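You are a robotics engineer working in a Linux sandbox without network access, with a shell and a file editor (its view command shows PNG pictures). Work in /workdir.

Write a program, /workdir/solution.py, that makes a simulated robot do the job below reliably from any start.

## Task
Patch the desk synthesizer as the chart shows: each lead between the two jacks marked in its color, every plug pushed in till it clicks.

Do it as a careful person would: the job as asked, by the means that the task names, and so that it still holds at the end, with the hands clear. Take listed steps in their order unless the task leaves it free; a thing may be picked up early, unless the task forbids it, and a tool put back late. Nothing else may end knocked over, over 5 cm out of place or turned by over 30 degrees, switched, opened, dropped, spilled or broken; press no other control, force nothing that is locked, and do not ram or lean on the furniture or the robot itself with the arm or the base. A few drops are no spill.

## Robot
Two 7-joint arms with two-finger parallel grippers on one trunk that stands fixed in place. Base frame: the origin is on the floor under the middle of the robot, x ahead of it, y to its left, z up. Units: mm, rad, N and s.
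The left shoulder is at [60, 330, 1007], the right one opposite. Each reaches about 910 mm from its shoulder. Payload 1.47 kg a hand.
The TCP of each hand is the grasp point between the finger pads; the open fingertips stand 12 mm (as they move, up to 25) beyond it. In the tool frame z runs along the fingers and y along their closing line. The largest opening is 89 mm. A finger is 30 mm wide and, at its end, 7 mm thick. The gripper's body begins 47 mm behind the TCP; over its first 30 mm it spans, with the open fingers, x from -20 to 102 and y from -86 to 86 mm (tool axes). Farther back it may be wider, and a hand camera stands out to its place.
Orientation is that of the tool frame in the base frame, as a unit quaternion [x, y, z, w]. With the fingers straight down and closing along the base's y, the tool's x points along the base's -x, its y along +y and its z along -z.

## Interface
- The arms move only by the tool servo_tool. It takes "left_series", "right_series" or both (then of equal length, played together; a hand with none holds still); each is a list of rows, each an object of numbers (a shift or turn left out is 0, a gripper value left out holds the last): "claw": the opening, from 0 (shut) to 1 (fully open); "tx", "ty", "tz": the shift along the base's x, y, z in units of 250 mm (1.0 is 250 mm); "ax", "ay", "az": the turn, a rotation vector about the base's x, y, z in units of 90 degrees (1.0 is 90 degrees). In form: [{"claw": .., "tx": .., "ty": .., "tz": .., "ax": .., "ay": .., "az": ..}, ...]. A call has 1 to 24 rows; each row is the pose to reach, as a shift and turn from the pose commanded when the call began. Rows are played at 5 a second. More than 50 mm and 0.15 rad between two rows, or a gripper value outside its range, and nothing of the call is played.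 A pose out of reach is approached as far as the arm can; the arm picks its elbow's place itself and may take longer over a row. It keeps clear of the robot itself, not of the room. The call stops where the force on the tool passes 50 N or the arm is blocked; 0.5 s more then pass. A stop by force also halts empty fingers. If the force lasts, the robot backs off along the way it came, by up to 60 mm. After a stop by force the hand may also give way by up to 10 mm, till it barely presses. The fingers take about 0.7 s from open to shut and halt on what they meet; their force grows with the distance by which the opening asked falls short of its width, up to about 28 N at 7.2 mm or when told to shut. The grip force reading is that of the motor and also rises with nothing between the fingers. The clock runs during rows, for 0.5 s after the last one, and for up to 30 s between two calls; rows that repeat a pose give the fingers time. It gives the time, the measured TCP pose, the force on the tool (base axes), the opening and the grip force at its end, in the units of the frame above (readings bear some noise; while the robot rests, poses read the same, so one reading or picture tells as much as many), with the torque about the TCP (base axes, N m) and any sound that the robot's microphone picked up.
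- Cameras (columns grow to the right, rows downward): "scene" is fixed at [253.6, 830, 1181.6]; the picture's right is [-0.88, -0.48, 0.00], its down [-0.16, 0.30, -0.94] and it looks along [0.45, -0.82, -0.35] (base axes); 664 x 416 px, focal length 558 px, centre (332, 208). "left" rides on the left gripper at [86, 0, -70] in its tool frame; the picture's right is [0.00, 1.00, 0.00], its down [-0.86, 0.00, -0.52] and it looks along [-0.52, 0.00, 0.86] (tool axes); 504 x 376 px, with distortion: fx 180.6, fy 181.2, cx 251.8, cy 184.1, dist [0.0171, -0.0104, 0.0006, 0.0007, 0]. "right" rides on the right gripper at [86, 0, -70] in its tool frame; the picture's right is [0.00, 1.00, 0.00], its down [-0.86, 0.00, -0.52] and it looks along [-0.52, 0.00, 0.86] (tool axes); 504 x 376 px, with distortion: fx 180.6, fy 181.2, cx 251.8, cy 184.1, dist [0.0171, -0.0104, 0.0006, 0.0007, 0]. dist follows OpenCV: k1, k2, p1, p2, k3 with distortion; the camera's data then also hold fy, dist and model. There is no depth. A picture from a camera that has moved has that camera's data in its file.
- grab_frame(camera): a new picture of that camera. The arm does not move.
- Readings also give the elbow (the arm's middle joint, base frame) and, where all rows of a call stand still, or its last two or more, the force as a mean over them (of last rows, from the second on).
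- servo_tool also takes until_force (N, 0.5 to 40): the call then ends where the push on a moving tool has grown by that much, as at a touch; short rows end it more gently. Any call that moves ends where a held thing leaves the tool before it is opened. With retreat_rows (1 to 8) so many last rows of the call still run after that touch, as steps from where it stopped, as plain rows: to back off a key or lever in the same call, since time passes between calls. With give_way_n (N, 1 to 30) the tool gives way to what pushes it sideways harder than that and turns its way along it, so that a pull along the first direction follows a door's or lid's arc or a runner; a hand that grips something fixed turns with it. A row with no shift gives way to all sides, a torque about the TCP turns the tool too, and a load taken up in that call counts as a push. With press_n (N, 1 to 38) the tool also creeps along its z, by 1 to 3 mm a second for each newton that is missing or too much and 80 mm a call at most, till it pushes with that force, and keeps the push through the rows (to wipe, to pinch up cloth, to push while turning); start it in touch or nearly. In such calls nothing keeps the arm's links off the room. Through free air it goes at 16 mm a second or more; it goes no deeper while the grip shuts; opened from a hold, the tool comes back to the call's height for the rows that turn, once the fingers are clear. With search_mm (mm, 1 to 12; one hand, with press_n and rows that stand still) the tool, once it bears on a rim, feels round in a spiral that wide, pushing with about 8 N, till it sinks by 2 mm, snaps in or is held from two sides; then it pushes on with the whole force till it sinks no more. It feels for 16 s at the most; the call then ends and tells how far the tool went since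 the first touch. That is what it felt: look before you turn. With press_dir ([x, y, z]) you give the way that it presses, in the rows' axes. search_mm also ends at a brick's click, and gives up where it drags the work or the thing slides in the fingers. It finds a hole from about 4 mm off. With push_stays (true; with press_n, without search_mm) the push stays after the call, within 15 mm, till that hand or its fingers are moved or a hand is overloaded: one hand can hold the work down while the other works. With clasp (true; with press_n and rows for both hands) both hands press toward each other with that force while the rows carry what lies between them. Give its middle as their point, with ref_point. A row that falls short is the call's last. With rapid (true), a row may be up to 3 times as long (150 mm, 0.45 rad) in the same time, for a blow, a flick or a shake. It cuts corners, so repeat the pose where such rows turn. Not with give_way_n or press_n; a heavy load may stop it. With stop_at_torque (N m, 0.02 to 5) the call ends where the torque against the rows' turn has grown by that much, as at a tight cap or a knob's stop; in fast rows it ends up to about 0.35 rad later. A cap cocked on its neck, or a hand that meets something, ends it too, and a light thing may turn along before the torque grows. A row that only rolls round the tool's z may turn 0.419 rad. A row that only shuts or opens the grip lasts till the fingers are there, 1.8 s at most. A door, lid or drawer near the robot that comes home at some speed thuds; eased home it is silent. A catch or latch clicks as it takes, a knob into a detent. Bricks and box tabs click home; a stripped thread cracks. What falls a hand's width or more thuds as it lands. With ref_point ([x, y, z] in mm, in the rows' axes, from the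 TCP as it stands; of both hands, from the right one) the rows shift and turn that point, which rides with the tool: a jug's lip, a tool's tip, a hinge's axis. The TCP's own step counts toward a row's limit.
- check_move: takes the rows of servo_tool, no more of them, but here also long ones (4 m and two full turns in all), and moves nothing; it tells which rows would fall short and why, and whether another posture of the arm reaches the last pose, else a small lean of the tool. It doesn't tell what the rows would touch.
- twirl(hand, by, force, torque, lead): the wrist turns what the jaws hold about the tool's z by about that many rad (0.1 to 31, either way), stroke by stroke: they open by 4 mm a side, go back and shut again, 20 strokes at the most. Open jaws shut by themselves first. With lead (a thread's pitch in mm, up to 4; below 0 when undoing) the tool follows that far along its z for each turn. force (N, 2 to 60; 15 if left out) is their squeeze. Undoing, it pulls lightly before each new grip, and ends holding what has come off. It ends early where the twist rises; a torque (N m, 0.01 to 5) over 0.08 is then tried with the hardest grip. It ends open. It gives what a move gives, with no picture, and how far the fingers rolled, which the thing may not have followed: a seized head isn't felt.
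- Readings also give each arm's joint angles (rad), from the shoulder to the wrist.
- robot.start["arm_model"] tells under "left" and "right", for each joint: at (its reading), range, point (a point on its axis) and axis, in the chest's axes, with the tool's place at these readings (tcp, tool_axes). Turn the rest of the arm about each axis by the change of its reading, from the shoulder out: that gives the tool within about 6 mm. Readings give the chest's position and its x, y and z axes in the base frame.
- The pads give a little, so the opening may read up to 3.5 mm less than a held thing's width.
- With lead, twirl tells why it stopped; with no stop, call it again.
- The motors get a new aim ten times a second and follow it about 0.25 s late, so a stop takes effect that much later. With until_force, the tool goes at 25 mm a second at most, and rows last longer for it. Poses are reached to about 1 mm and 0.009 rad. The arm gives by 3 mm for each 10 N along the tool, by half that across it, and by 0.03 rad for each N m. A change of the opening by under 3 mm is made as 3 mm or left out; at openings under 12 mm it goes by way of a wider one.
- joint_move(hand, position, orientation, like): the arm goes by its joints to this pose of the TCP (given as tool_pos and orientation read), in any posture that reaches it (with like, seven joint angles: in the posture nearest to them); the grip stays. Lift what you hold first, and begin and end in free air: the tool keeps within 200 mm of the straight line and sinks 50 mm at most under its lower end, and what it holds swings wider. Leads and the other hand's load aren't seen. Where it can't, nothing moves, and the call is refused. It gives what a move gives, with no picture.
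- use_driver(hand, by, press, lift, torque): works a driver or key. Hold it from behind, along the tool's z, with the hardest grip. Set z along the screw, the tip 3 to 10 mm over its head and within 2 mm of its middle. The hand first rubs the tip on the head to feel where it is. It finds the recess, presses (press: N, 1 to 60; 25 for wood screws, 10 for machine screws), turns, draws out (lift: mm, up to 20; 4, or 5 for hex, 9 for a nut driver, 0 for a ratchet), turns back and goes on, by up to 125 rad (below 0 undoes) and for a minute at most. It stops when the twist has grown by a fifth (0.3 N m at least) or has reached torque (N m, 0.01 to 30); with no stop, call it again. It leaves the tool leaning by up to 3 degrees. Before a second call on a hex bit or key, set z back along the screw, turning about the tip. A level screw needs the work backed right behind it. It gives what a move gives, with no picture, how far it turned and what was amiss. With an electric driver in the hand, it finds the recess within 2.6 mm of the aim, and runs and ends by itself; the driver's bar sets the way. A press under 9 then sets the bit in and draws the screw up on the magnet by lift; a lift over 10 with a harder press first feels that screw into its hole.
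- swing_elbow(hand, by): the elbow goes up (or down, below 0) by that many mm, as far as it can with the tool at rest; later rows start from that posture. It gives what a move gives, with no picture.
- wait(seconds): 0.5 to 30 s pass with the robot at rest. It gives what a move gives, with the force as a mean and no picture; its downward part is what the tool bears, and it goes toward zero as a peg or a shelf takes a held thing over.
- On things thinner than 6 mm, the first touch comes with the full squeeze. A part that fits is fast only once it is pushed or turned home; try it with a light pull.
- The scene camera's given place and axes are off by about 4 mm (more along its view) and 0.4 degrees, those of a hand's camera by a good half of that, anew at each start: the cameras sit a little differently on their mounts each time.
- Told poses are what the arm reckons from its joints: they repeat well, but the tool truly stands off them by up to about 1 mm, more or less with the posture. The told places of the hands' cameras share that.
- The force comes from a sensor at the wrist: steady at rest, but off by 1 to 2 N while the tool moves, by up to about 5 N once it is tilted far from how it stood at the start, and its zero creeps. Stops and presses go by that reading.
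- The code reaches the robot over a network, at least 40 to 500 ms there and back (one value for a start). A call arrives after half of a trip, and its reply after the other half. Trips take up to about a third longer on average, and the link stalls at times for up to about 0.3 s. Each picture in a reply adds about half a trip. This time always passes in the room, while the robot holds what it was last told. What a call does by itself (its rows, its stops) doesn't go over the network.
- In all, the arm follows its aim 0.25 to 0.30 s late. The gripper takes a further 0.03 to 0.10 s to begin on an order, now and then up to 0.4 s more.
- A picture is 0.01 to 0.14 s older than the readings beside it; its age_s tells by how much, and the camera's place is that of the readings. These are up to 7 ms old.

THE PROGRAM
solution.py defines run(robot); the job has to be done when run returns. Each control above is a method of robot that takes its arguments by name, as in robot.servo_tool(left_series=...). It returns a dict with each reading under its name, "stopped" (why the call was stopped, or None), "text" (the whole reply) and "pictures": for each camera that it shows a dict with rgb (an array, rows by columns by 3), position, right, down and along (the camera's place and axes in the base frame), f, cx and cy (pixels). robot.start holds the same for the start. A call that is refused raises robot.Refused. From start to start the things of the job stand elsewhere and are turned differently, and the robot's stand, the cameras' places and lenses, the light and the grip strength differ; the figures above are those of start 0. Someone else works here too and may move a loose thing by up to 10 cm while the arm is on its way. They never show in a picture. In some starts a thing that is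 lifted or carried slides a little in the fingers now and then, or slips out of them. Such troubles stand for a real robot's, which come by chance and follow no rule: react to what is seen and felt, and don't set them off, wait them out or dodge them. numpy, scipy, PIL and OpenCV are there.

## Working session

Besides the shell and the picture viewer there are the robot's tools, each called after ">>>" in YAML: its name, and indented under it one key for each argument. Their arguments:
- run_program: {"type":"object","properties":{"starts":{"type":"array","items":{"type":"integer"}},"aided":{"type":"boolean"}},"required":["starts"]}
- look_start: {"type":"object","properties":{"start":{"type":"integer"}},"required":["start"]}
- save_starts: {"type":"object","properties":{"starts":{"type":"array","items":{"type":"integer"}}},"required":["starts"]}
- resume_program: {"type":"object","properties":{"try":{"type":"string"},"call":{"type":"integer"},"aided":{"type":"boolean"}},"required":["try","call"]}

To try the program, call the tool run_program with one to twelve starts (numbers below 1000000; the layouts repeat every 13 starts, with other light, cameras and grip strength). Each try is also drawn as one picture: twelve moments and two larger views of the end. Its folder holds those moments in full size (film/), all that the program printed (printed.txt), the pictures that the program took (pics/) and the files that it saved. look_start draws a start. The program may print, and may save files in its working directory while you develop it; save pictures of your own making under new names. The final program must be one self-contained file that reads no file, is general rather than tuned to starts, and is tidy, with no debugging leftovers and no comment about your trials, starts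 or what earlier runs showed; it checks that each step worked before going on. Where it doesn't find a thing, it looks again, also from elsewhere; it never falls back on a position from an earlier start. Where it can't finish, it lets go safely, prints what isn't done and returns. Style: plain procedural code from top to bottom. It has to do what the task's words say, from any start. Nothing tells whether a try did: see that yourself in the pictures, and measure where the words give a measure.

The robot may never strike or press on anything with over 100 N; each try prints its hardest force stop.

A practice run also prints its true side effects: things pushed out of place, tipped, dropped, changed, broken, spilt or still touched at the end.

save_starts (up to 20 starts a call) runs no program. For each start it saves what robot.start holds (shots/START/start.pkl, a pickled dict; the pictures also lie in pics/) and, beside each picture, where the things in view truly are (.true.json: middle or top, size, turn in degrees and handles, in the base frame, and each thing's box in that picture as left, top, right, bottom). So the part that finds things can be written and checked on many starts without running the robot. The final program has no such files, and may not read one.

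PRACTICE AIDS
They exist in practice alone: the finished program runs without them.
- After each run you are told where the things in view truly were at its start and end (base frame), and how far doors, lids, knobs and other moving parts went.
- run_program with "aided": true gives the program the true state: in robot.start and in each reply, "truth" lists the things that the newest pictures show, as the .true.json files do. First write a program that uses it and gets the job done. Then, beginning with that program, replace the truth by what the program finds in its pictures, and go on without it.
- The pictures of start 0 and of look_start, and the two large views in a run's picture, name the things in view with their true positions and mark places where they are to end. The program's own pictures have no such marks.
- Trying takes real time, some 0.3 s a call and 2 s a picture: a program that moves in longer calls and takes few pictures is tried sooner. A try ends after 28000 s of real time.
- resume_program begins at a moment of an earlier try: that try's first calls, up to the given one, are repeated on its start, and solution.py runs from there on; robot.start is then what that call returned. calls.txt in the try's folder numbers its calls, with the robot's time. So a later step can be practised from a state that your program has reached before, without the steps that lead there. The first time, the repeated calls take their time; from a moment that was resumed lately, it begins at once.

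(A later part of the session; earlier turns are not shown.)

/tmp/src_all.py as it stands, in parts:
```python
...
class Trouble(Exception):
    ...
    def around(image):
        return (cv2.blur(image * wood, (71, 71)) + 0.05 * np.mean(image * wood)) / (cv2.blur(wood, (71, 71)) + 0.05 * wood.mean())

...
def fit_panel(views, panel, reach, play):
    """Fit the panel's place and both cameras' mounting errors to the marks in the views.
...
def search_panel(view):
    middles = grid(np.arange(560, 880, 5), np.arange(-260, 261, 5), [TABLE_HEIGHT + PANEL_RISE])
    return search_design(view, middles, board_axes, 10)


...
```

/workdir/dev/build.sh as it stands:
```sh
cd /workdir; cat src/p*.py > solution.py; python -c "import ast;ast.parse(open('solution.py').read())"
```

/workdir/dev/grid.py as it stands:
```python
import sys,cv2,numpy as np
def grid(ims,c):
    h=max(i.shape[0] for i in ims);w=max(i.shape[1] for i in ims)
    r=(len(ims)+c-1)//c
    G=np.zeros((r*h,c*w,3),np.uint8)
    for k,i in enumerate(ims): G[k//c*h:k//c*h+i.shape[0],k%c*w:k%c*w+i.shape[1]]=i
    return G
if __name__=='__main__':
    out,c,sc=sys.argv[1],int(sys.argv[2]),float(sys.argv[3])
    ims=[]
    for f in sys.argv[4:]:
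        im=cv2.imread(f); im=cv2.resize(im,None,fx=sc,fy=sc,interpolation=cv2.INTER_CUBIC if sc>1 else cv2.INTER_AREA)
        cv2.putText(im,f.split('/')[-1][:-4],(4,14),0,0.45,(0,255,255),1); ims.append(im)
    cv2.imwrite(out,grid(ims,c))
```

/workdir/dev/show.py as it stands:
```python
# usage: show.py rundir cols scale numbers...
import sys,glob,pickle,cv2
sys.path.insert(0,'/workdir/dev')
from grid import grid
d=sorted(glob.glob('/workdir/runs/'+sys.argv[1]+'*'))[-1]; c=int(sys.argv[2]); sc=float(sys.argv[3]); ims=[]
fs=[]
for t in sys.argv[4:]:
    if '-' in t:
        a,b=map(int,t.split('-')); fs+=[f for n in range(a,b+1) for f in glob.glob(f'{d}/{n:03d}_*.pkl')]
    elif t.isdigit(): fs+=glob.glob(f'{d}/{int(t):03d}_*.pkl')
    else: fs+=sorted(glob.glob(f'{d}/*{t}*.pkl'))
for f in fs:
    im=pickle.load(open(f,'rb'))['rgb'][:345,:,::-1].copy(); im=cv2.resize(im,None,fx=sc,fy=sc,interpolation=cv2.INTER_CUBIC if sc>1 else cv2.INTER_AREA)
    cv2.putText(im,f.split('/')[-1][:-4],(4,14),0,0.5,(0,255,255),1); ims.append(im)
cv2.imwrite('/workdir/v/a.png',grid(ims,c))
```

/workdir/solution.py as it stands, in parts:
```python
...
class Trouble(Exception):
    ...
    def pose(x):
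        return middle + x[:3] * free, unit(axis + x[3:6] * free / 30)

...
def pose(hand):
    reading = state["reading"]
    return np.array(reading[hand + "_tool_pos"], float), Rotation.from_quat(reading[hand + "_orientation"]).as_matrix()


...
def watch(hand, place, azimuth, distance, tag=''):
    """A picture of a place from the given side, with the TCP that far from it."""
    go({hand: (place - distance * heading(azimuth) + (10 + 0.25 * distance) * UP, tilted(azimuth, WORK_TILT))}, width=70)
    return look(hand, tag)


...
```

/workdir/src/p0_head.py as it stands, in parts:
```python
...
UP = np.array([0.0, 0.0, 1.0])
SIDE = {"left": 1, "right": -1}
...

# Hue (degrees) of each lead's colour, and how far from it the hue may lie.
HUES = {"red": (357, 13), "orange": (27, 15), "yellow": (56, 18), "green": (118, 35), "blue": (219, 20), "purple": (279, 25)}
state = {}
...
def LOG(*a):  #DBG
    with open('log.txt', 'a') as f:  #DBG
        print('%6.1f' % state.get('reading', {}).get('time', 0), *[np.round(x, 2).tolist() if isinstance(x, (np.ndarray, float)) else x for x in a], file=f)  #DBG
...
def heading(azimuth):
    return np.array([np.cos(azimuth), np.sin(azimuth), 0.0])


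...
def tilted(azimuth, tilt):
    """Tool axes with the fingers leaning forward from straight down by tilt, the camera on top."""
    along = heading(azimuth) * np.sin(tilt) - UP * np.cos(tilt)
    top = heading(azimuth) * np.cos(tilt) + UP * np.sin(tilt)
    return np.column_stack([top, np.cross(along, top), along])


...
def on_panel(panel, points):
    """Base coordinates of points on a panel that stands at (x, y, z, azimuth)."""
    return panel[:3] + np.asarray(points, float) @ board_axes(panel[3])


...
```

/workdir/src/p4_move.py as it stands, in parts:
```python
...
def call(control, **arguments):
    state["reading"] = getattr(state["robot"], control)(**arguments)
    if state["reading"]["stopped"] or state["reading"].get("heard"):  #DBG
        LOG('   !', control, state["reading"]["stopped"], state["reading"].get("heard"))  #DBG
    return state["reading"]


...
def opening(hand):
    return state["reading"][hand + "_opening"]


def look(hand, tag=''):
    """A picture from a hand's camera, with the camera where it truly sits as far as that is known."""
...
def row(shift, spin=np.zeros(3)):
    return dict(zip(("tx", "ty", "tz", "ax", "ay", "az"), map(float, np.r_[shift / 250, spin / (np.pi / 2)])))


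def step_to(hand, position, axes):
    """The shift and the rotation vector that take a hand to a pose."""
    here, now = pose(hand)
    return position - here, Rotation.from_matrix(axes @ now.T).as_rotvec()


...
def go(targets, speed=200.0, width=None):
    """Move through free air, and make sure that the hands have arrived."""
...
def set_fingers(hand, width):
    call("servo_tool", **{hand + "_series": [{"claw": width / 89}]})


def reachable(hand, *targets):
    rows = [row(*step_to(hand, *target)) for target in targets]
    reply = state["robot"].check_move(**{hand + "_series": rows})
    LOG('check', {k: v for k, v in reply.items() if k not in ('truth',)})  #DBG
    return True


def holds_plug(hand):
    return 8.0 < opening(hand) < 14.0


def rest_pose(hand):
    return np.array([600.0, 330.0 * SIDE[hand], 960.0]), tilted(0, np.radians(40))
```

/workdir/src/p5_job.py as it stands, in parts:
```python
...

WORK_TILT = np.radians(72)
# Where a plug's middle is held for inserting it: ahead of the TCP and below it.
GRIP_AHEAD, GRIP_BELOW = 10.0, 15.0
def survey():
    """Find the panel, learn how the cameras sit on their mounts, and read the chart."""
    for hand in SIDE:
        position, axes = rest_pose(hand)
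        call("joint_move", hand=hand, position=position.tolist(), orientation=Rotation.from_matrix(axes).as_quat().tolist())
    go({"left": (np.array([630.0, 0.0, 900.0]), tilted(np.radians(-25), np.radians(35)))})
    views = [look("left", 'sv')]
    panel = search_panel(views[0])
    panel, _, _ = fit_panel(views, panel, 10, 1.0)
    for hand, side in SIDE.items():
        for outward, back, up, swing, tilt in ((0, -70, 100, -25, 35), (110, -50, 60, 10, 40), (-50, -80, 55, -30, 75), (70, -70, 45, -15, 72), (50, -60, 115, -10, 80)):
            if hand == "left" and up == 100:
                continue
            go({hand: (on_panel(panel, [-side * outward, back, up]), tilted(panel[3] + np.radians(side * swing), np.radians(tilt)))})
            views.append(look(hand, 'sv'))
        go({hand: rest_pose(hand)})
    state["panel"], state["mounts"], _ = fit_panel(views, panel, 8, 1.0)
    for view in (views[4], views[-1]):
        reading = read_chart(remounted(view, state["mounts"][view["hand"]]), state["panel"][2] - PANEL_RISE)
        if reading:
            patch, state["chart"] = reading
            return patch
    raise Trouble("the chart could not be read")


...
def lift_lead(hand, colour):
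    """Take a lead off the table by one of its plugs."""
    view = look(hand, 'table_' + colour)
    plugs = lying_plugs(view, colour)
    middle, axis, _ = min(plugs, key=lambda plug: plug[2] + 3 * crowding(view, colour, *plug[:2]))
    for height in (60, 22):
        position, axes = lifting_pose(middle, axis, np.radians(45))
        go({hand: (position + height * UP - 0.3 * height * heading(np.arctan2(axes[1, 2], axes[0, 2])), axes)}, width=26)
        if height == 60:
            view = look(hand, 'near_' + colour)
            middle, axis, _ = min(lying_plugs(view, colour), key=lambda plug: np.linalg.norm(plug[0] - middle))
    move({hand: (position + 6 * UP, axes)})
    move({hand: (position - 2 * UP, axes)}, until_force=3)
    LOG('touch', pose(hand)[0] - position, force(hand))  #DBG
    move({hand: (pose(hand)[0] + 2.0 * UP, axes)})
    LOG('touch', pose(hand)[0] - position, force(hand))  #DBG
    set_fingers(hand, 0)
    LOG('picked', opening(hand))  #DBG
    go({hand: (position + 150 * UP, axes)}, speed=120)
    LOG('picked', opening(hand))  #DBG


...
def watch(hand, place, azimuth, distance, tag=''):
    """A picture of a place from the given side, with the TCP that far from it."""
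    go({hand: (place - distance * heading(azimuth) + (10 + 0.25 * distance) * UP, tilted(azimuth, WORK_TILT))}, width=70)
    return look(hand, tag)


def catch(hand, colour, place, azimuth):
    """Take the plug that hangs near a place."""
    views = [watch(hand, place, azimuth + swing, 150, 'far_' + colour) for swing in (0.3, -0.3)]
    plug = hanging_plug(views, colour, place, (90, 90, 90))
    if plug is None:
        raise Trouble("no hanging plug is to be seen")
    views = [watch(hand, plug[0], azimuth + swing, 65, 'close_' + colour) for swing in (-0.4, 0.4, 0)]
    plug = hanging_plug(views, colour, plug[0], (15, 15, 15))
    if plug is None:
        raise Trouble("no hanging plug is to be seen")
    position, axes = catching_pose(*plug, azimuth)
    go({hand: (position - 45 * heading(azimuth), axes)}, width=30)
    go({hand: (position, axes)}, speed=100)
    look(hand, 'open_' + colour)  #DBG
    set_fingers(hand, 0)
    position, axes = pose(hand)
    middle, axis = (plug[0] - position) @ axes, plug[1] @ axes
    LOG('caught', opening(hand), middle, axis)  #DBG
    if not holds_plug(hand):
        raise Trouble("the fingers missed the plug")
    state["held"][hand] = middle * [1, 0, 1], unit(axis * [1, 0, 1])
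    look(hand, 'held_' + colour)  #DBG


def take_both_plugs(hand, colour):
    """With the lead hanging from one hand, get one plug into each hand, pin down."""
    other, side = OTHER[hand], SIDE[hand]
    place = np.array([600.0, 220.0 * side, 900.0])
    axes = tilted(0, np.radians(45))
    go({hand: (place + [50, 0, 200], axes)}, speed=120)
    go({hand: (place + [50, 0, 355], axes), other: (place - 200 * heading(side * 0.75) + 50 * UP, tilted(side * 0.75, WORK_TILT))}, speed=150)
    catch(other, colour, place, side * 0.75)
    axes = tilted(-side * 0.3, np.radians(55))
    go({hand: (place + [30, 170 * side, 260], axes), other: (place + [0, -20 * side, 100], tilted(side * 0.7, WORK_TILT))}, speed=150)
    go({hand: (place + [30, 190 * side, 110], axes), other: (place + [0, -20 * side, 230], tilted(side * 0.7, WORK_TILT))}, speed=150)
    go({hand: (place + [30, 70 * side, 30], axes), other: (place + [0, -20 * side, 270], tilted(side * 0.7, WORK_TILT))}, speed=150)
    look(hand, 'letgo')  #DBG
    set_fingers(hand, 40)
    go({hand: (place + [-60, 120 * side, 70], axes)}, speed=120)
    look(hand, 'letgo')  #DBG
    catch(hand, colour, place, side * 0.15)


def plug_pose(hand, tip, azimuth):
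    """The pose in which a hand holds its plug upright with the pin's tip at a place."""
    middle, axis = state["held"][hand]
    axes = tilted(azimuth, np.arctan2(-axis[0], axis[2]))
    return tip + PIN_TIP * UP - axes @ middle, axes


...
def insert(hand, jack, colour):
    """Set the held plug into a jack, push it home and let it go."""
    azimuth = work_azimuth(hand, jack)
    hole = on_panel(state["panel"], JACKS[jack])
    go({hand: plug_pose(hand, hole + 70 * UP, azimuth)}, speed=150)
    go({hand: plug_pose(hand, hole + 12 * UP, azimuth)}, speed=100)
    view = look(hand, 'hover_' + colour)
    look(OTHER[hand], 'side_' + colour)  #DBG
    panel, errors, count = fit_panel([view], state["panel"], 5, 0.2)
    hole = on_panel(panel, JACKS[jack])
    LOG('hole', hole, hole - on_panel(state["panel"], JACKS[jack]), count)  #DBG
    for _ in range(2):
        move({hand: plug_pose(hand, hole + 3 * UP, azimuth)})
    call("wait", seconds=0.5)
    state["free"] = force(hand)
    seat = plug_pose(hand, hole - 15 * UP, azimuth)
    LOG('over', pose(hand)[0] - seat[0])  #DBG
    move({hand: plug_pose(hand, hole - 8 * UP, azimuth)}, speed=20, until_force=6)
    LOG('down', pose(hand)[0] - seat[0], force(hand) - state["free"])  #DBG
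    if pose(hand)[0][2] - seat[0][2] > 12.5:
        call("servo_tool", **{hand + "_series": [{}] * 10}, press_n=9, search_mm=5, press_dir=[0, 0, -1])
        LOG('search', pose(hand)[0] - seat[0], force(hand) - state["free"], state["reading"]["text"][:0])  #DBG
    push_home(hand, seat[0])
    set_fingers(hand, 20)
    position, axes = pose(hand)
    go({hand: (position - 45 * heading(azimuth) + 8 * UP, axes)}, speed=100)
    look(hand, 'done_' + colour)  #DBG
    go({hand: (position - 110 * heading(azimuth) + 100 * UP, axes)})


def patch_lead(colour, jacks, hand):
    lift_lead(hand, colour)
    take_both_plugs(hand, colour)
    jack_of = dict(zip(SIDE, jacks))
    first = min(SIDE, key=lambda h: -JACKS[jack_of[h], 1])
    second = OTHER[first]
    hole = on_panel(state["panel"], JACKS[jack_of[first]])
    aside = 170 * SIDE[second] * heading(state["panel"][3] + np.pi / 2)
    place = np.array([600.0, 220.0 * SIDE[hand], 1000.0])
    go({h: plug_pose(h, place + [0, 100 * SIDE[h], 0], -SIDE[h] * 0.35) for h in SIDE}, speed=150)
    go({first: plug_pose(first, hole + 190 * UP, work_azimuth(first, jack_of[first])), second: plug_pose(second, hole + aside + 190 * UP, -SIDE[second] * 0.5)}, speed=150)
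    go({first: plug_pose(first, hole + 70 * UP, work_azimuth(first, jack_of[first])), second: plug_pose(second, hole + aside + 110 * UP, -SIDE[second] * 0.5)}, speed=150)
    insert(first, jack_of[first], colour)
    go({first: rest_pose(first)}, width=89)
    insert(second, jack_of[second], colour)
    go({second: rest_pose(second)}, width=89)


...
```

```bash
cd /workdir; cut -c1-200 $(ls -d runs/* | tail -1)/log.txt | sed 's/\.0,/,/g; s/\.0\]/]/g' | grep -v -e home -e ' ins ' -e ' far '
```

```text
   3.9 JM start l [600, 330, 960] [-0.473, 0.442, 0.511, 2.613, 0.033, -1.257, -0.222] el [220, 383, 1252]
   7.5 JM start r [600, -330, 960] [0.585, 0.483, -0.642, 2.609, -0.049, -1.272, 0.291] el [222, -260, 1247]
  10.0 look az0 t45 l [600, 330, 960] [-0.244, -0.045, 0.195, 2.52, -0.25, -0.131, 0.222] el [99, 329, 1302]
  12.8 pick az-30 t45 l [820, 399, 829] [-0.878, 1.285, 1.065, 1.375, -0.817, 0.405, -0.45] el [279, 522, 1065]
  14.1 pick az-30 t45 l [820, 400, 770] [-0.843, 1.389, 1.009, 1.332, -0.829, 0.325, -0.499] el [288, 519, 1033]
  15.9 lift az-30 t45 l [820, 400, 921] [-0.916, 1.148, 1.154, 1.386, -0.752, 0.525, -0.428] el [266, 520, 1108]
  18.7 lift az-10 t45 l [650, 220, 1099] [-1.593, 0.281, 1.841, 2.068, -0.656, 0.412, 0.476] el [109, 399, 1292]
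  20.6 lift az-10 t45 l [650, 220, 1256] [-1.525, 0.312, 1.936, 1.646, -0.517, 0.848, 0.321] el [112, 400, 1292]
  23.2 lower az5 t45 l [630, 401, 1050] [-1.937, 0.375, 1.836, 2.217, -0.89, 0.328, 0.611] el [73, 437, 1285]
  25.2 lower az-3 t45 l [631, 291, 930] [-0.812, 0.22, 0.745, 2.199, -1.634, 0.017, 1.435] el [156, 379, 1285]
  27.8 back az0 t45 l [559, 339, 970] [0.168, -0.199, -0.288, 2.625, -0.51, -0.082, 0.384] el [54, 346, 1304]
  30.8 JM level l [540, 330, 960] [1.213, 1.108, -1.393, 2.789, -0.141, -1.456, 1.089] el [202, 99, 1130]
  42.4 look az0 t45 l [600, 329, 960] [1.396, -0.182, -1.536, 2.363, -1.339, 0.033, 1.117] el [103, 389, 1296]
  44.8 pick az-35 t45 l [650, 451, 829] [1.618, -1.286, -1.873, 2.014, -1.091, 0.426, -0.445] el [124, 613, 1074]
  46.2 pick az-35 t45 l [650, 450, 770] [1.681, -1.346, -2, 1.972, -1.166, 0.337, -0.452] el [139, 613, 1051]
  48.0 lift az-35 t45 l [650, 450, 921] [1.552, -1.194, -1.681, 2.021, -0.951, 0.564, -0.44] el [107, 605, 1110]
  50.8 lift az-10 t45 l [650, 219, 1099] [1.672, -0.422, -1.36, 2.037, -0.887, 0.515, 0.62] el [122, 435, 1279]
  52.6 lift az-10 t45 l [649, 220, 1255] [1.747, -0.436, -1.227, 1.632, -0.714, 0.92, 0.429] el [128, 428, 1280]
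  55.3 lower az5 t45 l [631, 400, 1050] [1.302, -0.518, -1.351, 2.19, -1.11, 0.436, 0.738] el [73, 474, 1267]
  57.3 lower az-3 t45 l [630, 290, 930] [1.96, -0.361, -1.967, 2.217, -1.665, 0.183, 1.375] el [151, 425, 1274]
  59.1 back az0 t45 l [559, 340, 970] [1.037, -0.415, -1.176, 2.487, -1.428, 0.195, 1.073] el [51, 441, 1283]
  61.8 JM level l [540, 330, 960] [1.213, 1.107, -1.393, 2.787, -0.141, -1.454, 1.091] el [202, 99, 1130]
  73.1 look az0 t45 l [601, 330, 961] [1.414, -0.182, -1.557, 2.354, -1.379, 0.03, 1.152] el [104, 390, 1295]
  75.7 pick az40 t45 l [649, 250, 830] [2.587, -0.719, -2.138, 2.002, -1.703, 1.117, 2.112] el [266, 405, 1209]
  76.9 pick az40 t45 l [650, 249, 770] [2.669, -0.843, -2.239, 1.974, -1.833, 1.126, 2.215] el [293, 403, 1178]
  78.7 lift az40 t45 l [650, 250, 921] [2.47, -0.555, -1.986, 1.986, -1.51, 1.122, 1.936] el [225, 400, 1245]
  81.8 lift az-10 t45 l [650, 220, 1099] [1.78, -0.653, -1.339, 2.007, -1.175, 0.709, 0.768] el [145, 484, 1247]
  83.6 lift az-10 t45 l [650, 220, 1255] [1.89, -0.604, -1.204, 1.6, -0.942, 1.058, 0.534] el [154, 458, 1259]
  86.4 lower az5 t45 l [630, 400, 1049] [1.412, -0.777, -1.333, 2.164, -1.368, 0.672, 0.857] el [79, 532, 1225]
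  88.4 lower az-3 t45 l [630, 290, 930] [1.775, -0.733, -1.662, 2.243, -1.796, 0.525, 1.279] el [152, 515, 1222]
  89.8 back az0 t45 l [560, 339, 971] [1.255, -0.738, -1.283, 2.477, -1.613, 0.513, 1.117] el [50, 523, 1234]
  92.9 JM level l [540, 330, 960] [1.22, 1.103, -1.398, 2.791, -0.148, -1.445, 1.086] el [200, 99, 1131]
 104.1 look az0 t45 l [600, 329, 961] [0.059, -0.042, 0.028, 2.508, 0.436, -0.133, -0.368] el [100, 326, 1302]
 106.9 pick az25 t45 l [849, 202, 829] [0.813, 1.342, -1.038, 1.154, 0.738, 0.457, 0.513] el [293, 149, 1048]
 108.2 pick az25 t45 l [851, 200, 770] [0.773, 1.461, -1.021, 1.072, 0.728, 0.424, 0.606] el [302, 156, 1012]
 110.0 lift az25 t45 l [850, 199, 920] [0.838, 1.218, -1.119, 1.138, 0.703, 0.602, 0.487] el [284, 151, 1087]
 112.8 lift az-10 t45 l [650, 221, 1100] [1.998, 0.258, -1.866, 2.079, 0.579, 0.389, -0.4] el [81, 254, 1294]
 114.8 lift az-10 t45 l [650, 220, 1256] [1.923, 0.286, -1.939, 1.644, 0.449, 0.84, -0.262] el [84, 252, 1293]
 117.4 lower az5 t45 l [630, 399, 1049] [1.96, 0.202, -2.073, 2.246, 0.674, 0.253, -0.559] el [90, 281, 1299]
 120.3 lower az-3 t45 l [631, 290, 931] [0.318, 0.171, -0.052, 2.211, 1.477, -0.148, -1.319] el [157, 301, 1287]
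 122.2 back az0 t45 l [559, 340, 969] [-0.051, -0.19, 0.157, 2.609, 0.688, -0.084, -0.593] el [56, 322, 1305]
 124.5 JM level l [540, 330, 961] [0.986, 0.578, -1.058, 2.81, -0.075, -1.386, 0.501] el [198, 204, 1239]
 135.3 look az0 t45 l [601, 331, 960] [0.042, -0.042, 0.017, 2.506, 0.323, -0.112, -0.281] el [100, 327, 1302]
 138.0 pick az40 t45 l [750, 530, 831] [0.414, 0.935, -0.709, 1.712, 0.702, 0.024, 0.115] el [311, 257, 1149]
 139.2 pick az40 t45 l [750, 530, 769] [0.353, 1.061, -0.621, 1.658, 0.719, -0.066, 0.141] el [330, 263, 1113]
 141.0 lift az40 t45 l [750, 530, 921] [0.552, 0.824, -0.918, 1.724, 0.611, 0.215, 0.185] el [284, 242, 1183]
 144.2 lift az-10 t45 l [650, 219, 1100] [2.159, 0.173, -2, 2.093, 0.389, 0.351, -0.272] el [84, 279, 1299]
 146.1 lift az-10 t45 l [649, 220, 1255] [2.096, 0.202, -2.044, 1.656, 0.307, 0.808, -0.183] el [83, 276, 1299]
 148.7 lower az5 t45 l [631, 399, 1050] [2.124, 0.161, -2.229, 2.262, 0.536, 0.215, -0.454] el [87, 295, 1301]
 151.3 lower az-3 t45 l [630, 291, 931] [2.663, -0.175, -2.752, 2.196, -1.627, -0.047, 1.48] el [157, 358, 1287]
 153.8 back az0 t45 l [559, 339, 970] [1.049, -0.424, -1.187, 2.485, -1.47, 0.197, 1.114] el [51, 443, 1282]
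 156.6 JM level l [540, 330, 960] [1.213, 1.11, -1.396, 2.789, -0.147, -1.457, 1.091] el [202, 99, 1129]
 168.2 look az0 t45 l [600, 330, 961] [1.391, -0.176, -1.532, 2.36, -1.354, 0.031, 1.126] el [103, 388, 1296]
 171.1 lift az0 t45 l [649, 219, 1254] [1.686, -0.288, -1.23, 1.618, -0.67, 0.929, 0.585] el [117, 390, 1293]
 173.8 lower az-17 t55 l [630, 401, 1050] [1.356, -0.864, -1.464, 2.231, -1.159, 0.276, 0.26] el [64, 555, 1201]
 175.9 lower az-17 t55 l [630, 291, 931] [2.405, -0.278, -2.512, 2.443, -0.569, -0.469, 0.134] el [170, 388, 1277]
 178.1 pitch az-10 t85 l [500, 300, 929] [2.414, -0.7, -2.463, 2.857, -0.278, -1.634, -0.48] el [246, 452, 1205]
 181.8 JM level l [540, 330, 959] [-0.143, 0.318, 0.148, 2.812, 0.003, -1.379, -0.047] el [201, 342, 1269]
```

```bash
cd /workdir; python - <<'E'
s=open('/workdir/src/p4_move.py').read()
i=s.index('def reachable')
s=s[:i]+'''def reachable(hand, *targets):
    rows = [row(*step_to(hand, *target)) for target in targets]
    return "short" not in state["robot"].check_move(**{hand + "_series": rows})["text"]


def holds_plug(hand):
    return 8.0 < opening(hand) < 14.5


def rest_pose(hand, tilt=LEVEL_TILT):
    return np.array([590.0, 330.0 * SIDE[hand], 960.0]), tilted(0, tilt)


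def wrist_is_raised(hand):
    joints = state["reading"][hand + "_joint angles"]
    return joints[5] < -0.5 and abs(joints[4]) < 1.2


def rest(hand):
    """Bring an empty hand to its side, elbow and wrist raised: from there the level hand reaches the whole panel."""
    position, axes = rest_pose(hand)
    if wrist_is_raised(hand):
        go({hand: (position, axes)}, speed=240)
    if not wrist_is_raised(hand):
        call("joint_move", hand=hand, position=position.tolist(), like=[0, 0.5, 0, 2.6, 0, -1.3, 0],
             orientation=Rotation.from_matrix(axes).as_quat().tolist())
    if state["reading"][hand + "_elbow"][2] < 1230:
        call("swing_elbow", hand=hand, by=150)
    LOG('rest', hand, state["reading"][hand + "_joint angles"], state["reading"][hand + "_elbow"])  #DBG


'''
open('/workdir/src/p4_move.py','w').write(s)
s=open('/workdir/src/p0_head.py').read()
s=s.replace('''# Hue (degrees)''','''# How far the fingers lean forward from straight down: to lift a lead, to insert a plug and to look around.
LIFT_TILT, WORK_TILT, LEVEL_TILT = np.radians([45, 72, 80])

# Hue (degrees)''')
open('/workdir/src/p0_head.py','w').write(s)
s=open('/workdir/src/p5_job.py').read()
s=s.replace('WORK_TILT = np.radians(72)\n','')
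i=s.index('    for hand in SIDE:\n        position, axes = rest_pose'); j=s.index('    state["panel"], state["mounts"], _')
s=s[:i]+'''    for hand in SIDE:
        rest(hand)
    go({"left": (np.array([640.0, 20.0, 920.0]), tilted(np.radians(-28), np.radians(62)))})
    views = [look("left", 'sv')]
    panel = search_panel(views[0])
    panel, _, _ = fit_panel(views, panel, 10, 1.0)
    for hand, side in SIDE.items():
        for outward, back, up, swing, tilt in ((0, -20, 90, -25, 55), (110, -20, 50, 10, 55), (-50, -80, 55, -35, 75), (70, -70, 45, -15, 72), (50, -60, 115, -10, 85)):
            go({hand: (on_panel(panel, [-side * outward, back, up]), tilted(panel[3] + np.radians(side * swing), np.radians(tilt)))})
            views.append(look(hand, 'sv'))
            LOG(state["reading"][hand + "_joint angles"])  #DBG
        rest(hand)
'''+s[j:]
s=s.replace('(views[4], views[-1])','(views[5], views[-1])')
s=s.replace('''    view = look(hand, 'table_' + colour)
''','''    go({hand: rest_pose(hand, LIFT_TILT)}, width=89)
    view = look(hand, 'table_' + colour)
''').replace('np.radians(45))\n        go(','LIFT_TILT)\n        go(')
s=s.replace("* UP, tilted(azimuth, WORK_TILT))}, width=70)","* UP, tilted(azimuth, LEVEL_TILT))}, width=70)")
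i=s.index('    axes = tilted(0, np.radians(45))'); j=s.index('def plug_pose')
s=s[:i]+'''    axes = tilted(-side * 0.15, LIFT_TILT)
    go({hand: (place + [50, 0, 200], axes)}, speed=120)
    go({hand: (place + [50, 0, 355], axes), other: (place - 200 * heading(side * 0.7) + 50 * UP, tilted(side * 0.7, LEVEL_TILT))}, speed=200)
    catch(other, colour, place, side * 0.7)
    axes = tilted(0, LIFT_TILT)
    go({hand: (place + [30, 170 * side, 260], axes), other: (place + [0, -20 * side, 100], tilted(side * 0.7, 1.45))}, speed=150)
    go({hand: (place + [30, 190 * side, 110], axes), other: (place + [0, -20 * side, 230], tilted(side * 0.7, 1.55))}, speed=150)
    go({hand: (place + [30, 70 * side, 30], axes), other: (place + [0, -20 * side, 280], tilted(side * 0.7, 1.55))}, speed=150)
    set_fingers(hand, 40)
    go({hand: (place + [-20, 120 * side, 60], axes)}, speed=120)
    rest(hand)
    catch(hand, colour, place, side * 0.1)


'''+s[j:]
s=s.replace("    go({first: rest_pose(first)}, width=89)\n","    rest(first)\n").replace("    go({second: rest_pose(second)}, width=89)\n","    rest(second)\n")
s=s.replace("    LOG('hole', hole,","    LOG(state['reading'][hand + '_joint angles'])  #DBG\n    LOG('hole', hole,")
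open('/workdir/src/p5_job.py','w').write(s)
E
sh dev/build.sh
```

```text
(no output)
```

>>> run_program:
  starts: [0]

```text
start 0: the program crashed; ended at 111 s after 69 calls; force stops 0; side effects: sy blue lead b is still touched; picture: runs/017_start0/film.png
truly, at the start (base frame, mm): red patch lead middle [697.0, 275.0, 743.0]; red plug middle [804.0, 279.0, 746.0], turned -99.0 degrees; red plug middle [798.0, 239.0, 746.0], turned -99.0 degrees; blue patch lead middle [739.0, -392.0, 743.0]; blue plug middle [829.0, -352.0, 746.0], turned -70.0 degrees; green patch lead middle [617.0, 174.0, 743.0]; green plug middle [713.0, 221.0, 746.0], turned -75.0 degrees; green plug middle [723.0, 182.0, 746.0], turned -75.0 degrees; yellow patch lead middle [617.0, -297.0, 743.0]; yellow plug middle [722.0, -319.0, 746.0], turned -91.0 degrees; orange patch lead middle [613.0, 339.0, 743.0]; orange plug middle [705.0, 393.0, 746.0], turned -70.0 degrees; orange plug middle [719.0, 356.0, 746.0], turned -70.0 degrees; purple patch lead middle [570.0, -378.0, 743.0]; purple plug middle [677.0, -369.0, 746.0], turned -96.0 degrees; purple plug middle [673.0, -409.0, 746.0], turned -96.0 degrees
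truly, at the end (base frame, mm): red patch lead middle [697.0, 275.0, 743.0]; red plug middle [804.0, 279.0, 746.0], turned -99.0 degrees; red plug middle [798.0, 239.0, 746.0], turned -99.0 degrees; blue patch lead middle [591.0, -222.0, 1059.0]; blue plug middle [597.0, -227.0, 878.0], turned 63.0 degrees; blue plug middle [609.0, -208.0, 1168.0], turned 135.0 degrees; green patch lead middle [617.0, 174.0, 743.0]; green plug middle [713.0, 221.0, 746.0], turned -75.0 degrees; green plug middle [723.0, 182.0, 746.0], turned -75.0 degrees; yellow patch lead middle [616.0, -294.0, 743.0]; yellow plug middle [723.0, -279.0, 746.0], turned -93.0 degrees; yellow plug middle [718.0, -318.0, 746.0], turned -88.0 degrees; orange patch lead middle [613.0, 339.0, 743.0]; orange plug middle [705.0, 393.0, 746.0], turned -70.0 degrees; orange plug middle [719.0, 356.0, 746.0], turned -70.0 degrees; purple patch lead middle [570.0, -378.0, 743.0]
Traceback (most recent call last):
  File "solution.py", line 723, in run
    patch_lead(colour, patch[colour], hand)
    ~~~~~~~~~~^^^^^^^^^^^^^^^^^^^^^^^^^^^^^
  File "solution.py", line 703, in patch_lead
    take_both_plugs(hand, colour)
    ~~~~~~~~~~~~~~~^^^^^^^^^^^^^^
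  File "solution.py", line 632, in take_both_plugs
    catch(hand, colour, place, side * 0.1)
    ~~~~~^^^^^^^^^^^^^^^^^^^^^^^^^^^^^^^^^
  File "solution.py", line 602, in catch
    raise Trouble("no hanging plug is to be seen")
<run_path>.Trouble: no hanging plug is to be seen
```

```bash
cd /workdir; cut -c1-260 $(ls -d runs/* | tail -1)/log.txt | grep -v look | head -120
```

```text
   3.9 rest left [-0.515, 0.436, 0.557, 2.648, 0.038, -1.279, -0.232] [215.9, 387.0, 1254.0]
   7.7 rest right [-0.497, 0.435, 0.543, 2.646, 0.045, -1.281, -0.227] [217.1, -384.0, 1253.9]
  10.9 design [705.0, -45.0, 796.7, -0.21] 1.93
  10.9 panel [709.04, -47.37, 796.96] -10.06 [-0.0, 0.06, 0.05] [-0.05, -0.18, 0.09] [0.0, 0.0, 0.0] [0.0, 0.0, 0.0] [20] 0.07
  13.6 [0.215, 0.73, 0.471, 1.82, 0.422, -0.358, -0.67]
  16.2 [0.661, 0.829, -0.007, 1.632, 1.297, -0.539, -0.831]
  19.1 [0.244, 0.953, 0.379, 1.932, -0.255, -0.944, -0.232]
  21.1 [0.232, 0.878, 0.307, 2.073, 0.072, -1.052, -0.265]
  22.7 [0.328, 0.878, 0.319, 1.979, 0.218, -1.227, -0.307]
  25.9 rest left [-0.147, 0.386, 0.159, 2.646, 0.01, -1.281, -0.061] [218.0, 345.1, 1258.9]
  29.1 [0.246, 0.681, 0.463, 1.861, 0.929, -0.578, -0.888]
  31.7 [0.353, 0.841, 0.379, 1.686, 1.388, -0.953, -0.866]
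  34.7 [0.326, 0.92, 0.354, 1.998, 0.195, -1.105, -0.335]
  36.8 [0.279, 0.853, 0.36, 2.159, 0.518, -1.239, -0.328]
  38.4 [0.379, 0.866, 0.34, 2.011, 0.621, -1.389, -0.377]
  40.9 rest right [-0.147, 0.389, 0.154, 2.646, 0.003, -1.288, -0.065] [219.0, -345.0, 1258.0]
  40.9 panel [710.5, -50.26, 795.98] -10.05 [1.08, -1.4, 2.35] [-0.16, -0.33, 0.19] [-0.89, 2.02, 3.69] [-0.11, -0.01, 0.08] [21, 15, 9, 13, 21, 12, 13, 10, 13, 19, 13] 0.2
  40.9 design [961.0, -78.0, 891.78, 0.07] 1.98
  40.9 chart [961.0, -78.0, 891.78, 0.03, 0.52] [[1.0, 1.0, 1.0, 0.9700000286102295, 1.0, 0.9700000286102295], [1.0, 1.0, 1.0, 0.9599999785423279, 1.0, 0.9700000286102295], [0.0, 0.0, 0.0, 0.0, 0.0, 0.0]]
  45.9 lying blue [([816.4, -313.5, 745.3], 19, 0.08, 0.92), ([829.6, -351.4, 745.3], 19, 0.1, 0.84)]
  50.6 lying blue [([815.8, -314.7, 745.3], 19, 0.06, 1.0), ([804.3, -318.8, 745.3], -161, 0.42, 0.63)]
  54.5    ! servo_tool stopped in row 2 (right hand): the force on the tool changed by as much as was asked; the commanded pose now lies on the row's line, as far along as the tool got None
  54.5 touch [-0.4, -0.34, 0.94] [0.1, 0.6, 0.9]
  55.5 touch [0.2, 0.16, 2.74] [0.2, 0.5, 0.2]
  56.8 picked 11.9
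  59.6 picked 11.9
  72.0 hanging blue [594.96, -247.71, 903.99] [-0.09, 0.15, -0.98] 0.92 0.06
  79.3 hanging blue [594.64, -247.59, 903.14] [-0.1, 0.16, -0.98] 0.94 0.03
  84.0 caught 11.9 [-12.92, 0.04, 12.74] [-0.98, -0.0, 0.21]
  98.4 rest right [-0.508, 0.443, 0.552, 2.646, 0.042, -1.29, -0.236] [217.9, -387.0, 1252.9]
 102.8 hanging blue [628.43, -223.37, 872.86] [-0.9, -0.06, -0.43] 0.55 0.25
```

```bash
cd /workdir; python dev/show.py 017 4 0.9 19-30
```

```text
(no output)
```

View /workdir/v/a.png

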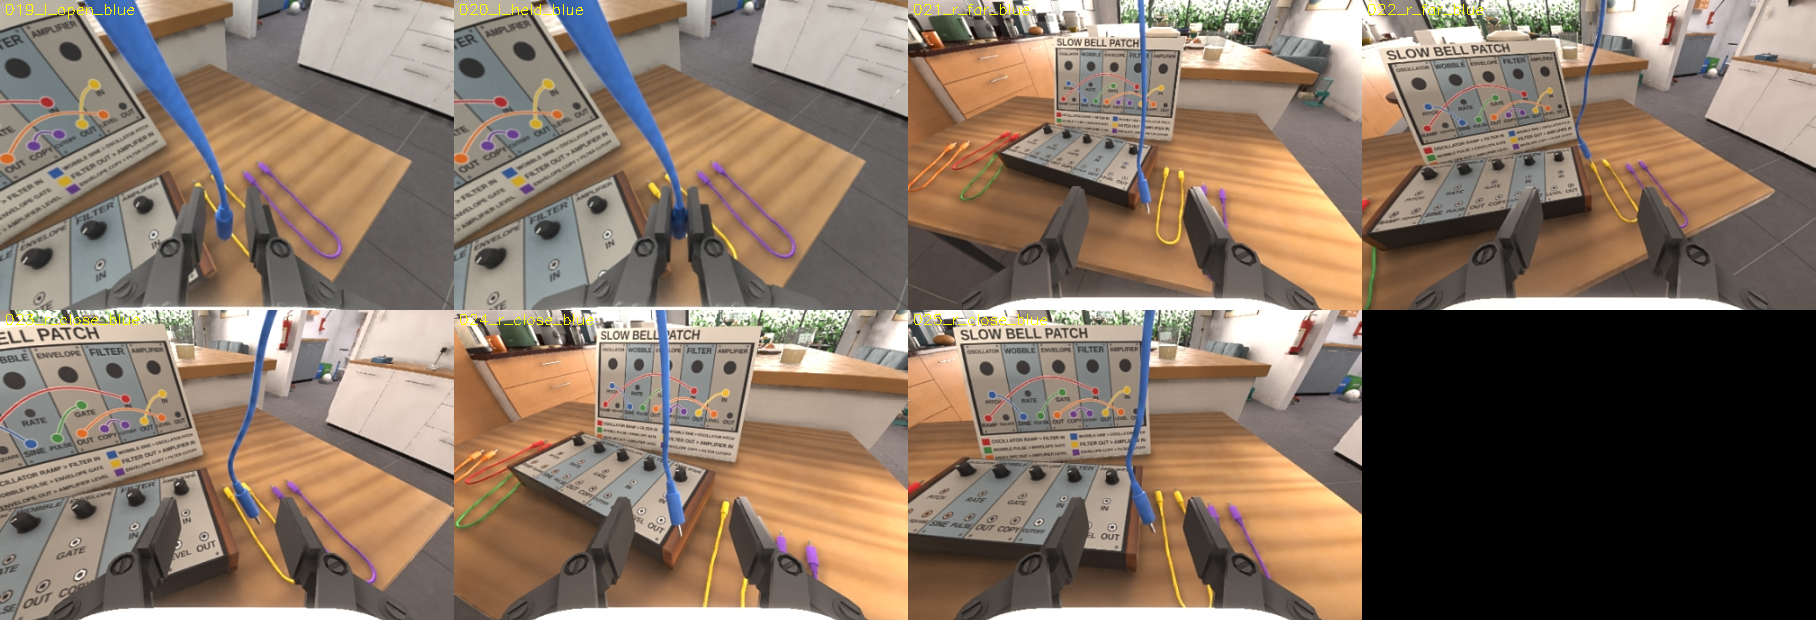

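```bash
cd /workdir; tail -22 runs/017_start0/calls.txt | tr '\n' ';'; cat > dev/x1.py <<'E'

def run(robot):
    state.update(robot=robot, reading=robot.start, mounts={hand: np.zeros(6) for hand in SIDE}, held={})
    robot.grab_frame(camera='right')
    for k in range(8):
        o=[]
        for i in range(5):
            r=call('wait',seconds=0.5); o.append([x['centre'] for x in r.get('truth',[]) if x['name']=='blue plug' and x['centre'][2]<1050])
        LOG(o); call('wait',seconds=2)
E
cat src/p*.py dev/x1.py > solution.py
```

```text
48 79.4 s grab_frame;49 81.2 s servo_tool;50 82.8 s servo_tool;51 82.9 s grab_frame;52 84.0 s servo_tool;53 84.1 s grab_frame;54 87.0 s servo_tool;55 89.4 s servo_tool;56 91.9 s servo_tool;57 94.5 s servo_tool;58 96.3 s servo_tool;59 98.4 s joint_move;60 100.4 s servo_tool;61 100.5 s grab_frame;62 102.8 s servo_tool;63 102.9 s grab_frame;64 106.0 s servo_tool;65 106.1 s grab_frame;66 108.9 s servo_tool;67 109.0 s grab_frame;68 110.9 s servo_tool;69 111.0 s grab_frame;
```

>>> resume_program:
  try: "017_start0"
  call: 60
  aided: true

```text
start 0: the program ran to its end; ended at 165 s after 49 calls; force stops 0; side effects: sy blue lead b is still touched; picture: runs/018_start0/film.png
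truly, at the start (base frame, mm): red patch lead middle [697.0, 275.0, 743.0]; red plug middle [804.0, 279.0, 746.0], turned -99.0 degrees; red plug middle [798.0, 239.0, 746.0], turned -99.0 degrees; blue patch lead middle [739.0, -392.0, 743.0]; blue plug middle [829.0, -352.0, 746.0], turned -70.0 degrees; green patch lead middle [617.0, 174.0, 743.0]; green plug middle [713.0, 221.0, 746.0], turned -75.0 degrees; green plug middle [723.0, 182.0, 746.0], turned -75.0 degrees; yellow patch lead middle [617.0, -297.0, 743.0]; yellow plug middle [722.0, -319.0, 746.0], turned -91.0 degrees; orange patch lead middle [613.0, 339.0, 743.0]; orange plug middle [705.0, 393.0, 746.0], turned -70.0 degrees; orange plug middle [719.0, 356.0, 746.0], turned -70.0 degrees; purple patch lead middle [570.0, -378.0, 743.0]; purple plug middle [677.0, -369.0, 746.0], turned -96.0 degrees; purple plug middle [673.0, -409.0, 746.0], turned -96.0 degrees
truly, at the end (base frame, mm): red patch lead middle [697.0, 275.0, 743.0]; red plug middle [804.0, 279.0, 746.0], turned -99.0 degrees; red plug middle [798.0, 239.0, 746.0], turned -99.0 degrees; blue patch lead middle [592.0, -222.0, 1059.0]; blue plug middle [598.0, -227.0, 878.0], turned 63.0 degrees; blue plug middle [609.0, -208.0, 1168.0], turned 136.0 degrees; green patch lead middle [617.0, 174.0, 743.0]; green plug middle [713.0, 221.0, 746.0], turned -75.0 degrees; green plug middle [723.0, 182.0, 746.0], turned -75.0 degrees; yellow patch lead middle [616.0, -294.0, 743.0]; yellow plug middle [723.0, -279.0, 746.0], turned -93.0 degrees; yellow plug middle [718.0, -318.0, 746.0], turned -88.0 degrees; orange patch lead middle [613.0, 339.0, 743.0]; orange plug middle [705.0, 393.0, 746.0], turned -70.0 degrees; orange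 plug middle [719.0, 356.0, 746.0], turned -70.0 degrees; purple patch lead middle [570.0, -378.0, 743.0]
```

```bash
cd /workdir; cut -c1-260 $(ls -d runs/* | tail -1)/log.txt | grep -v look | head -120
```

```text
 106.1 [[[664.0, -209.0, 888.0]], [[624.0, -220.0, 879.0]], [[607.0, -225.0, 878.0]], [[600.0, -226.0, 878.0]], [[598.0, -227.0, 878.0]]]
 114.1 [[[598.0, -227.0, 878.0]], [[598.0, -227.0, 878.0]], [[598.0, -227.0, 878.0]], [[598.0, -227.0, 878.0]], [[598.0, -227.0, 878.0]]]
 122.1 [[[598.0, -227.0, 878.0]], [[598.0, -227.0, 878.0]], [[598.0, -227.0, 878.0]], [[598.0, -227.0, 878.0]], [[598.0, -227.0, 878.0]]]
 130.1 [[[598.0, -227.0, 878.0]], [[598.0, -227.0, 878.0]], [[598.0, -227.0, 878.0]], [[598.0, -227.0, 878.0]], [[598.0, -227.0, 878.0]]]
 138.2 [[[598.0, -227.0, 878.0]], [[598.0, -227.0, 878.0]], [[598.0, -227.0, 878.0]], [[598.0, -227.0, 878.0]], [[598.0, -227.0, 878.0]]]
 146.2 [[[598.0, -227.0, 878.0]], [[598.0, -227.0, 878.0]], [[598.0, -227.0, 878.0]], [[598.0, -227.0, 878.0]], [[598.0, -227.0, 878.0]]]
 154.4 [[[598.0, -227.0, 878.0]], [[598.0, -227.0, 878.0]], [[598.0, -227.0, 878.0]], [[598.0, -227.0, 878.0]], [[598.0, -227.0, 878.0]]]
 162.4 [[[598.0, -227.0, 878.0]], [[598.0, -227.0, 878.0]], [[598.0, -227.0, 878.0]], [[598.0, -227.0, 878.0]], [[598.0, -227.0, 878.0]]]
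```

```bash
cd /workdir; cat > dev/x1.py <<'E'

def run(robot):
    state.update(robot=robot, reading=robot.start, mounts={hand: np.zeros(6) for hand in SIDE}, held={})
    def T(tag):
        look('right',tag); LOG(tag,[x['centre'] for x in robot.grab_frame(camera='right').get('truth',[]) if x['name']=='blue plug'],pose('right')[0],state['reading']['right_joint angles'])
    hand='right'; side=-1; place = np.array([600.0, 220.0 * side, 900.0]); axes = tilted(0, LIFT_TILT)
    T('a'); set_fingers(hand, 40); T('b')
    go({hand: (place + [-20, 120 * side, 60], axes)}, speed=120); T('c')
    rest(hand); T('d')
    watch(hand, place, 0.2, 150); T('e')
E
cat src/p*.py dev/x1.py > solution.py
```

```text
(no output)
```

>>> resume_program:
  try: "017_start0"
  call: 56
  aided: true

```text
start 0: the program ran to its end; ended at 102 s after 15 calls; force stops 0; side effects: sy blue lead b is still touched; picture: runs/019_start0/film.png
truly, at the start (base frame, mm): red patch lead middle [697.0, 275.0, 743.0]; red plug middle [804.0, 279.0, 746.0], turned -99.0 degrees; red plug middle [798.0, 239.0, 746.0], turned -99.0 degrees; blue patch lead middle [739.0, -392.0, 743.0]; blue plug middle [829.0, -352.0, 746.0], turned -70.0 degrees; green patch lead middle [617.0, 174.0, 743.0]; green plug middle [713.0, 221.0, 746.0], turned -75.0 degrees; green plug middle [723.0, 182.0, 746.0], turned -75.0 degrees; yellow patch lead middle [617.0, -297.0, 743.0]; yellow plug middle [722.0, -319.0, 746.0], turned -91.0 degrees; orange patch lead middle [613.0, 339.0, 743.0]; orange plug middle [705.0, 393.0, 746.0], turned -70.0 degrees; orange plug middle [719.0, 356.0, 746.0], turned -70.0 degrees; purple patch lead middle [570.0, -378.0, 743.0]; purple plug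 middle [677.0, -369.0, 746.0], turned -96.0 degrees; purple plug middle [673.0, -409.0, 746.0], turned -96.0 degrees
truly, at the end (base frame, mm): red patch lead middle [697.0, 275.0, 743.0]; red plug middle [804.0, 279.0, 746.0], turned -99.0 degrees; red plug middle [798.0, 239.0, 746.0], turned -99.0 degrees; blue patch lead middle [561.0, -229.0, 1063.0]; blue plug middle [522.0, -247.0, 886.0], turned 66.0 degrees; blue plug middle [609.0, -209.0, 1168.0], turned 135.0 degrees; green patch lead middle [617.0, 174.0, 743.0]; green plug middle [713.0, 221.0, 746.0], turned -75.0 degrees; green plug middle [723.0, 182.0, 746.0], turned -75.0 degrees; yellow patch lead middle [616.0, -294.0, 743.0]; yellow plug middle [723.0, -279.0, 746.0], turned -93.0 degrees; yellow plug middle [718.0, -318.0, 746.0], turned -88.0 degrees; orange patch lead middle [613.0, 339.0, 743.0]; orange plug middle [705.0, 393.0, 746.0], turned -70.0 degrees; orange plug middle [719.0, 356.0, 746.0], turned -70.0 degrees; purple patch lead middle [570.0, -378.0, 743.0]
```

```bash
cd /workdir; cut -c1-260 $(ls -d runs/* | tail -1)/log.txt | grep -v look | head -120;  python dev/show.py 019 3 0.9 1-6
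```

```text
  91.9 a [[639.0, -289.0, 909.0], [609.0, -209.0, 1167.0]] [630.8, -289.4, 932.6] [0.534, 0.141, -0.335, 2.374, 0.658, -0.173, -0.466]
  94.8 b [[638.0, -294.0, 889.0], [609.0, -209.0, 1168.0]] [631.2, -288.7, 935.2] [0.536, 0.134, -0.34, 2.368, 0.66, -0.15, -0.463]
  97.1 c [[563.0, -333.0, 903.0], [609.0, -209.0, 1168.0]] [578.6, -340.7, 953.9] [0.143, -0.068, 0.021, 2.506, 1.0, -0.154, -0.897]
  99.4 rest right [-0.499, 0.436, 0.546, 2.646, 0.045, -1.285, -0.229] [217.0, -385.1, 1254.1]
  99.4 d [[566.0, -326.0, 901.0], [609.0, -208.0, 1168.0]] [589.8, -328.9, 960.4] [-0.499, 0.436, 0.546, 2.646, 0.045, -1.285, -0.229]
 101.7 e [[497.0, -253.0, 894.0], [609.0, -209.0, 1168.0]] [452.8, -251.1, 947.3] [-0.401, 0.405, 0.604, 3.033, 0.002, -1.623, -0.23]
```

View /workdir/v/a.png

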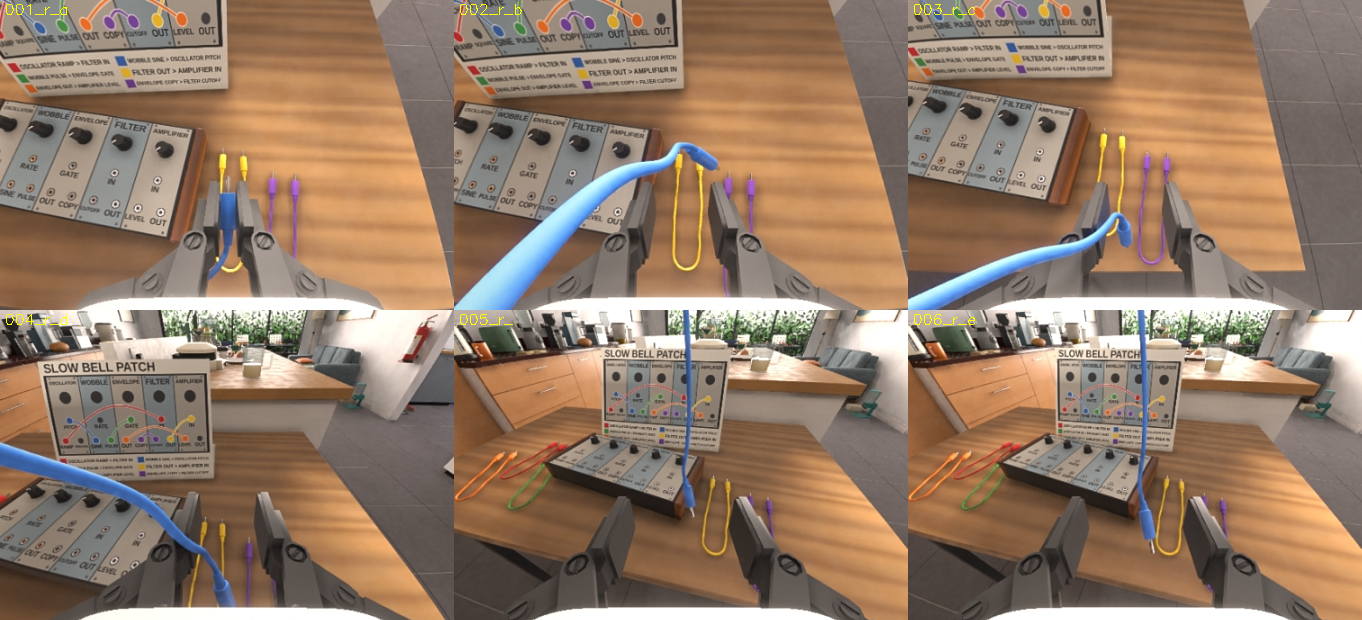

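```bash
cd /workdir; python - <<'E'
s=open('/workdir/src/p4_move.py').read()
s=s.replace('''def rest_pose(hand, tilt=LEVEL_TILT):
    return np.array([590.0, 330.0 * SIDE[hand], 960.0]), tilted(0, tilt)
''','''def rest_pose(hand):
    return np.array([520.0, 340.0 * SIDE[hand], 970.0]), tilted(0, LEVEL_TILT)
''')
open('/workdir/src/p4_move.py','w').write(s)
s=open('/workdir/src/p5_job.py').read()
s=s.replace("rest_pose(hand, LIFT_TILT)","(np.array([610.0, 340.0 * SIDE[hand], 960.0]), tilted(0, LIFT_TILT))")
s=s.replace("place + [-20, 120 * side, 60]","place + [-100, 70 * side, 60]")
s=s.replace("place + [30, 70 * side, 30]","place + [30, 60 * side, 20]")
s=s.replace('''    views = [watch(hand, place, azimuth + swing, 150''','''    call("wait", seconds=2)
    views = [watch(hand, place, azimuth + swing, 130''')
open('/workdir/src/p5_job.py','w').write(s)
E
sh dev/build.sh
```

```text
(no output)
```

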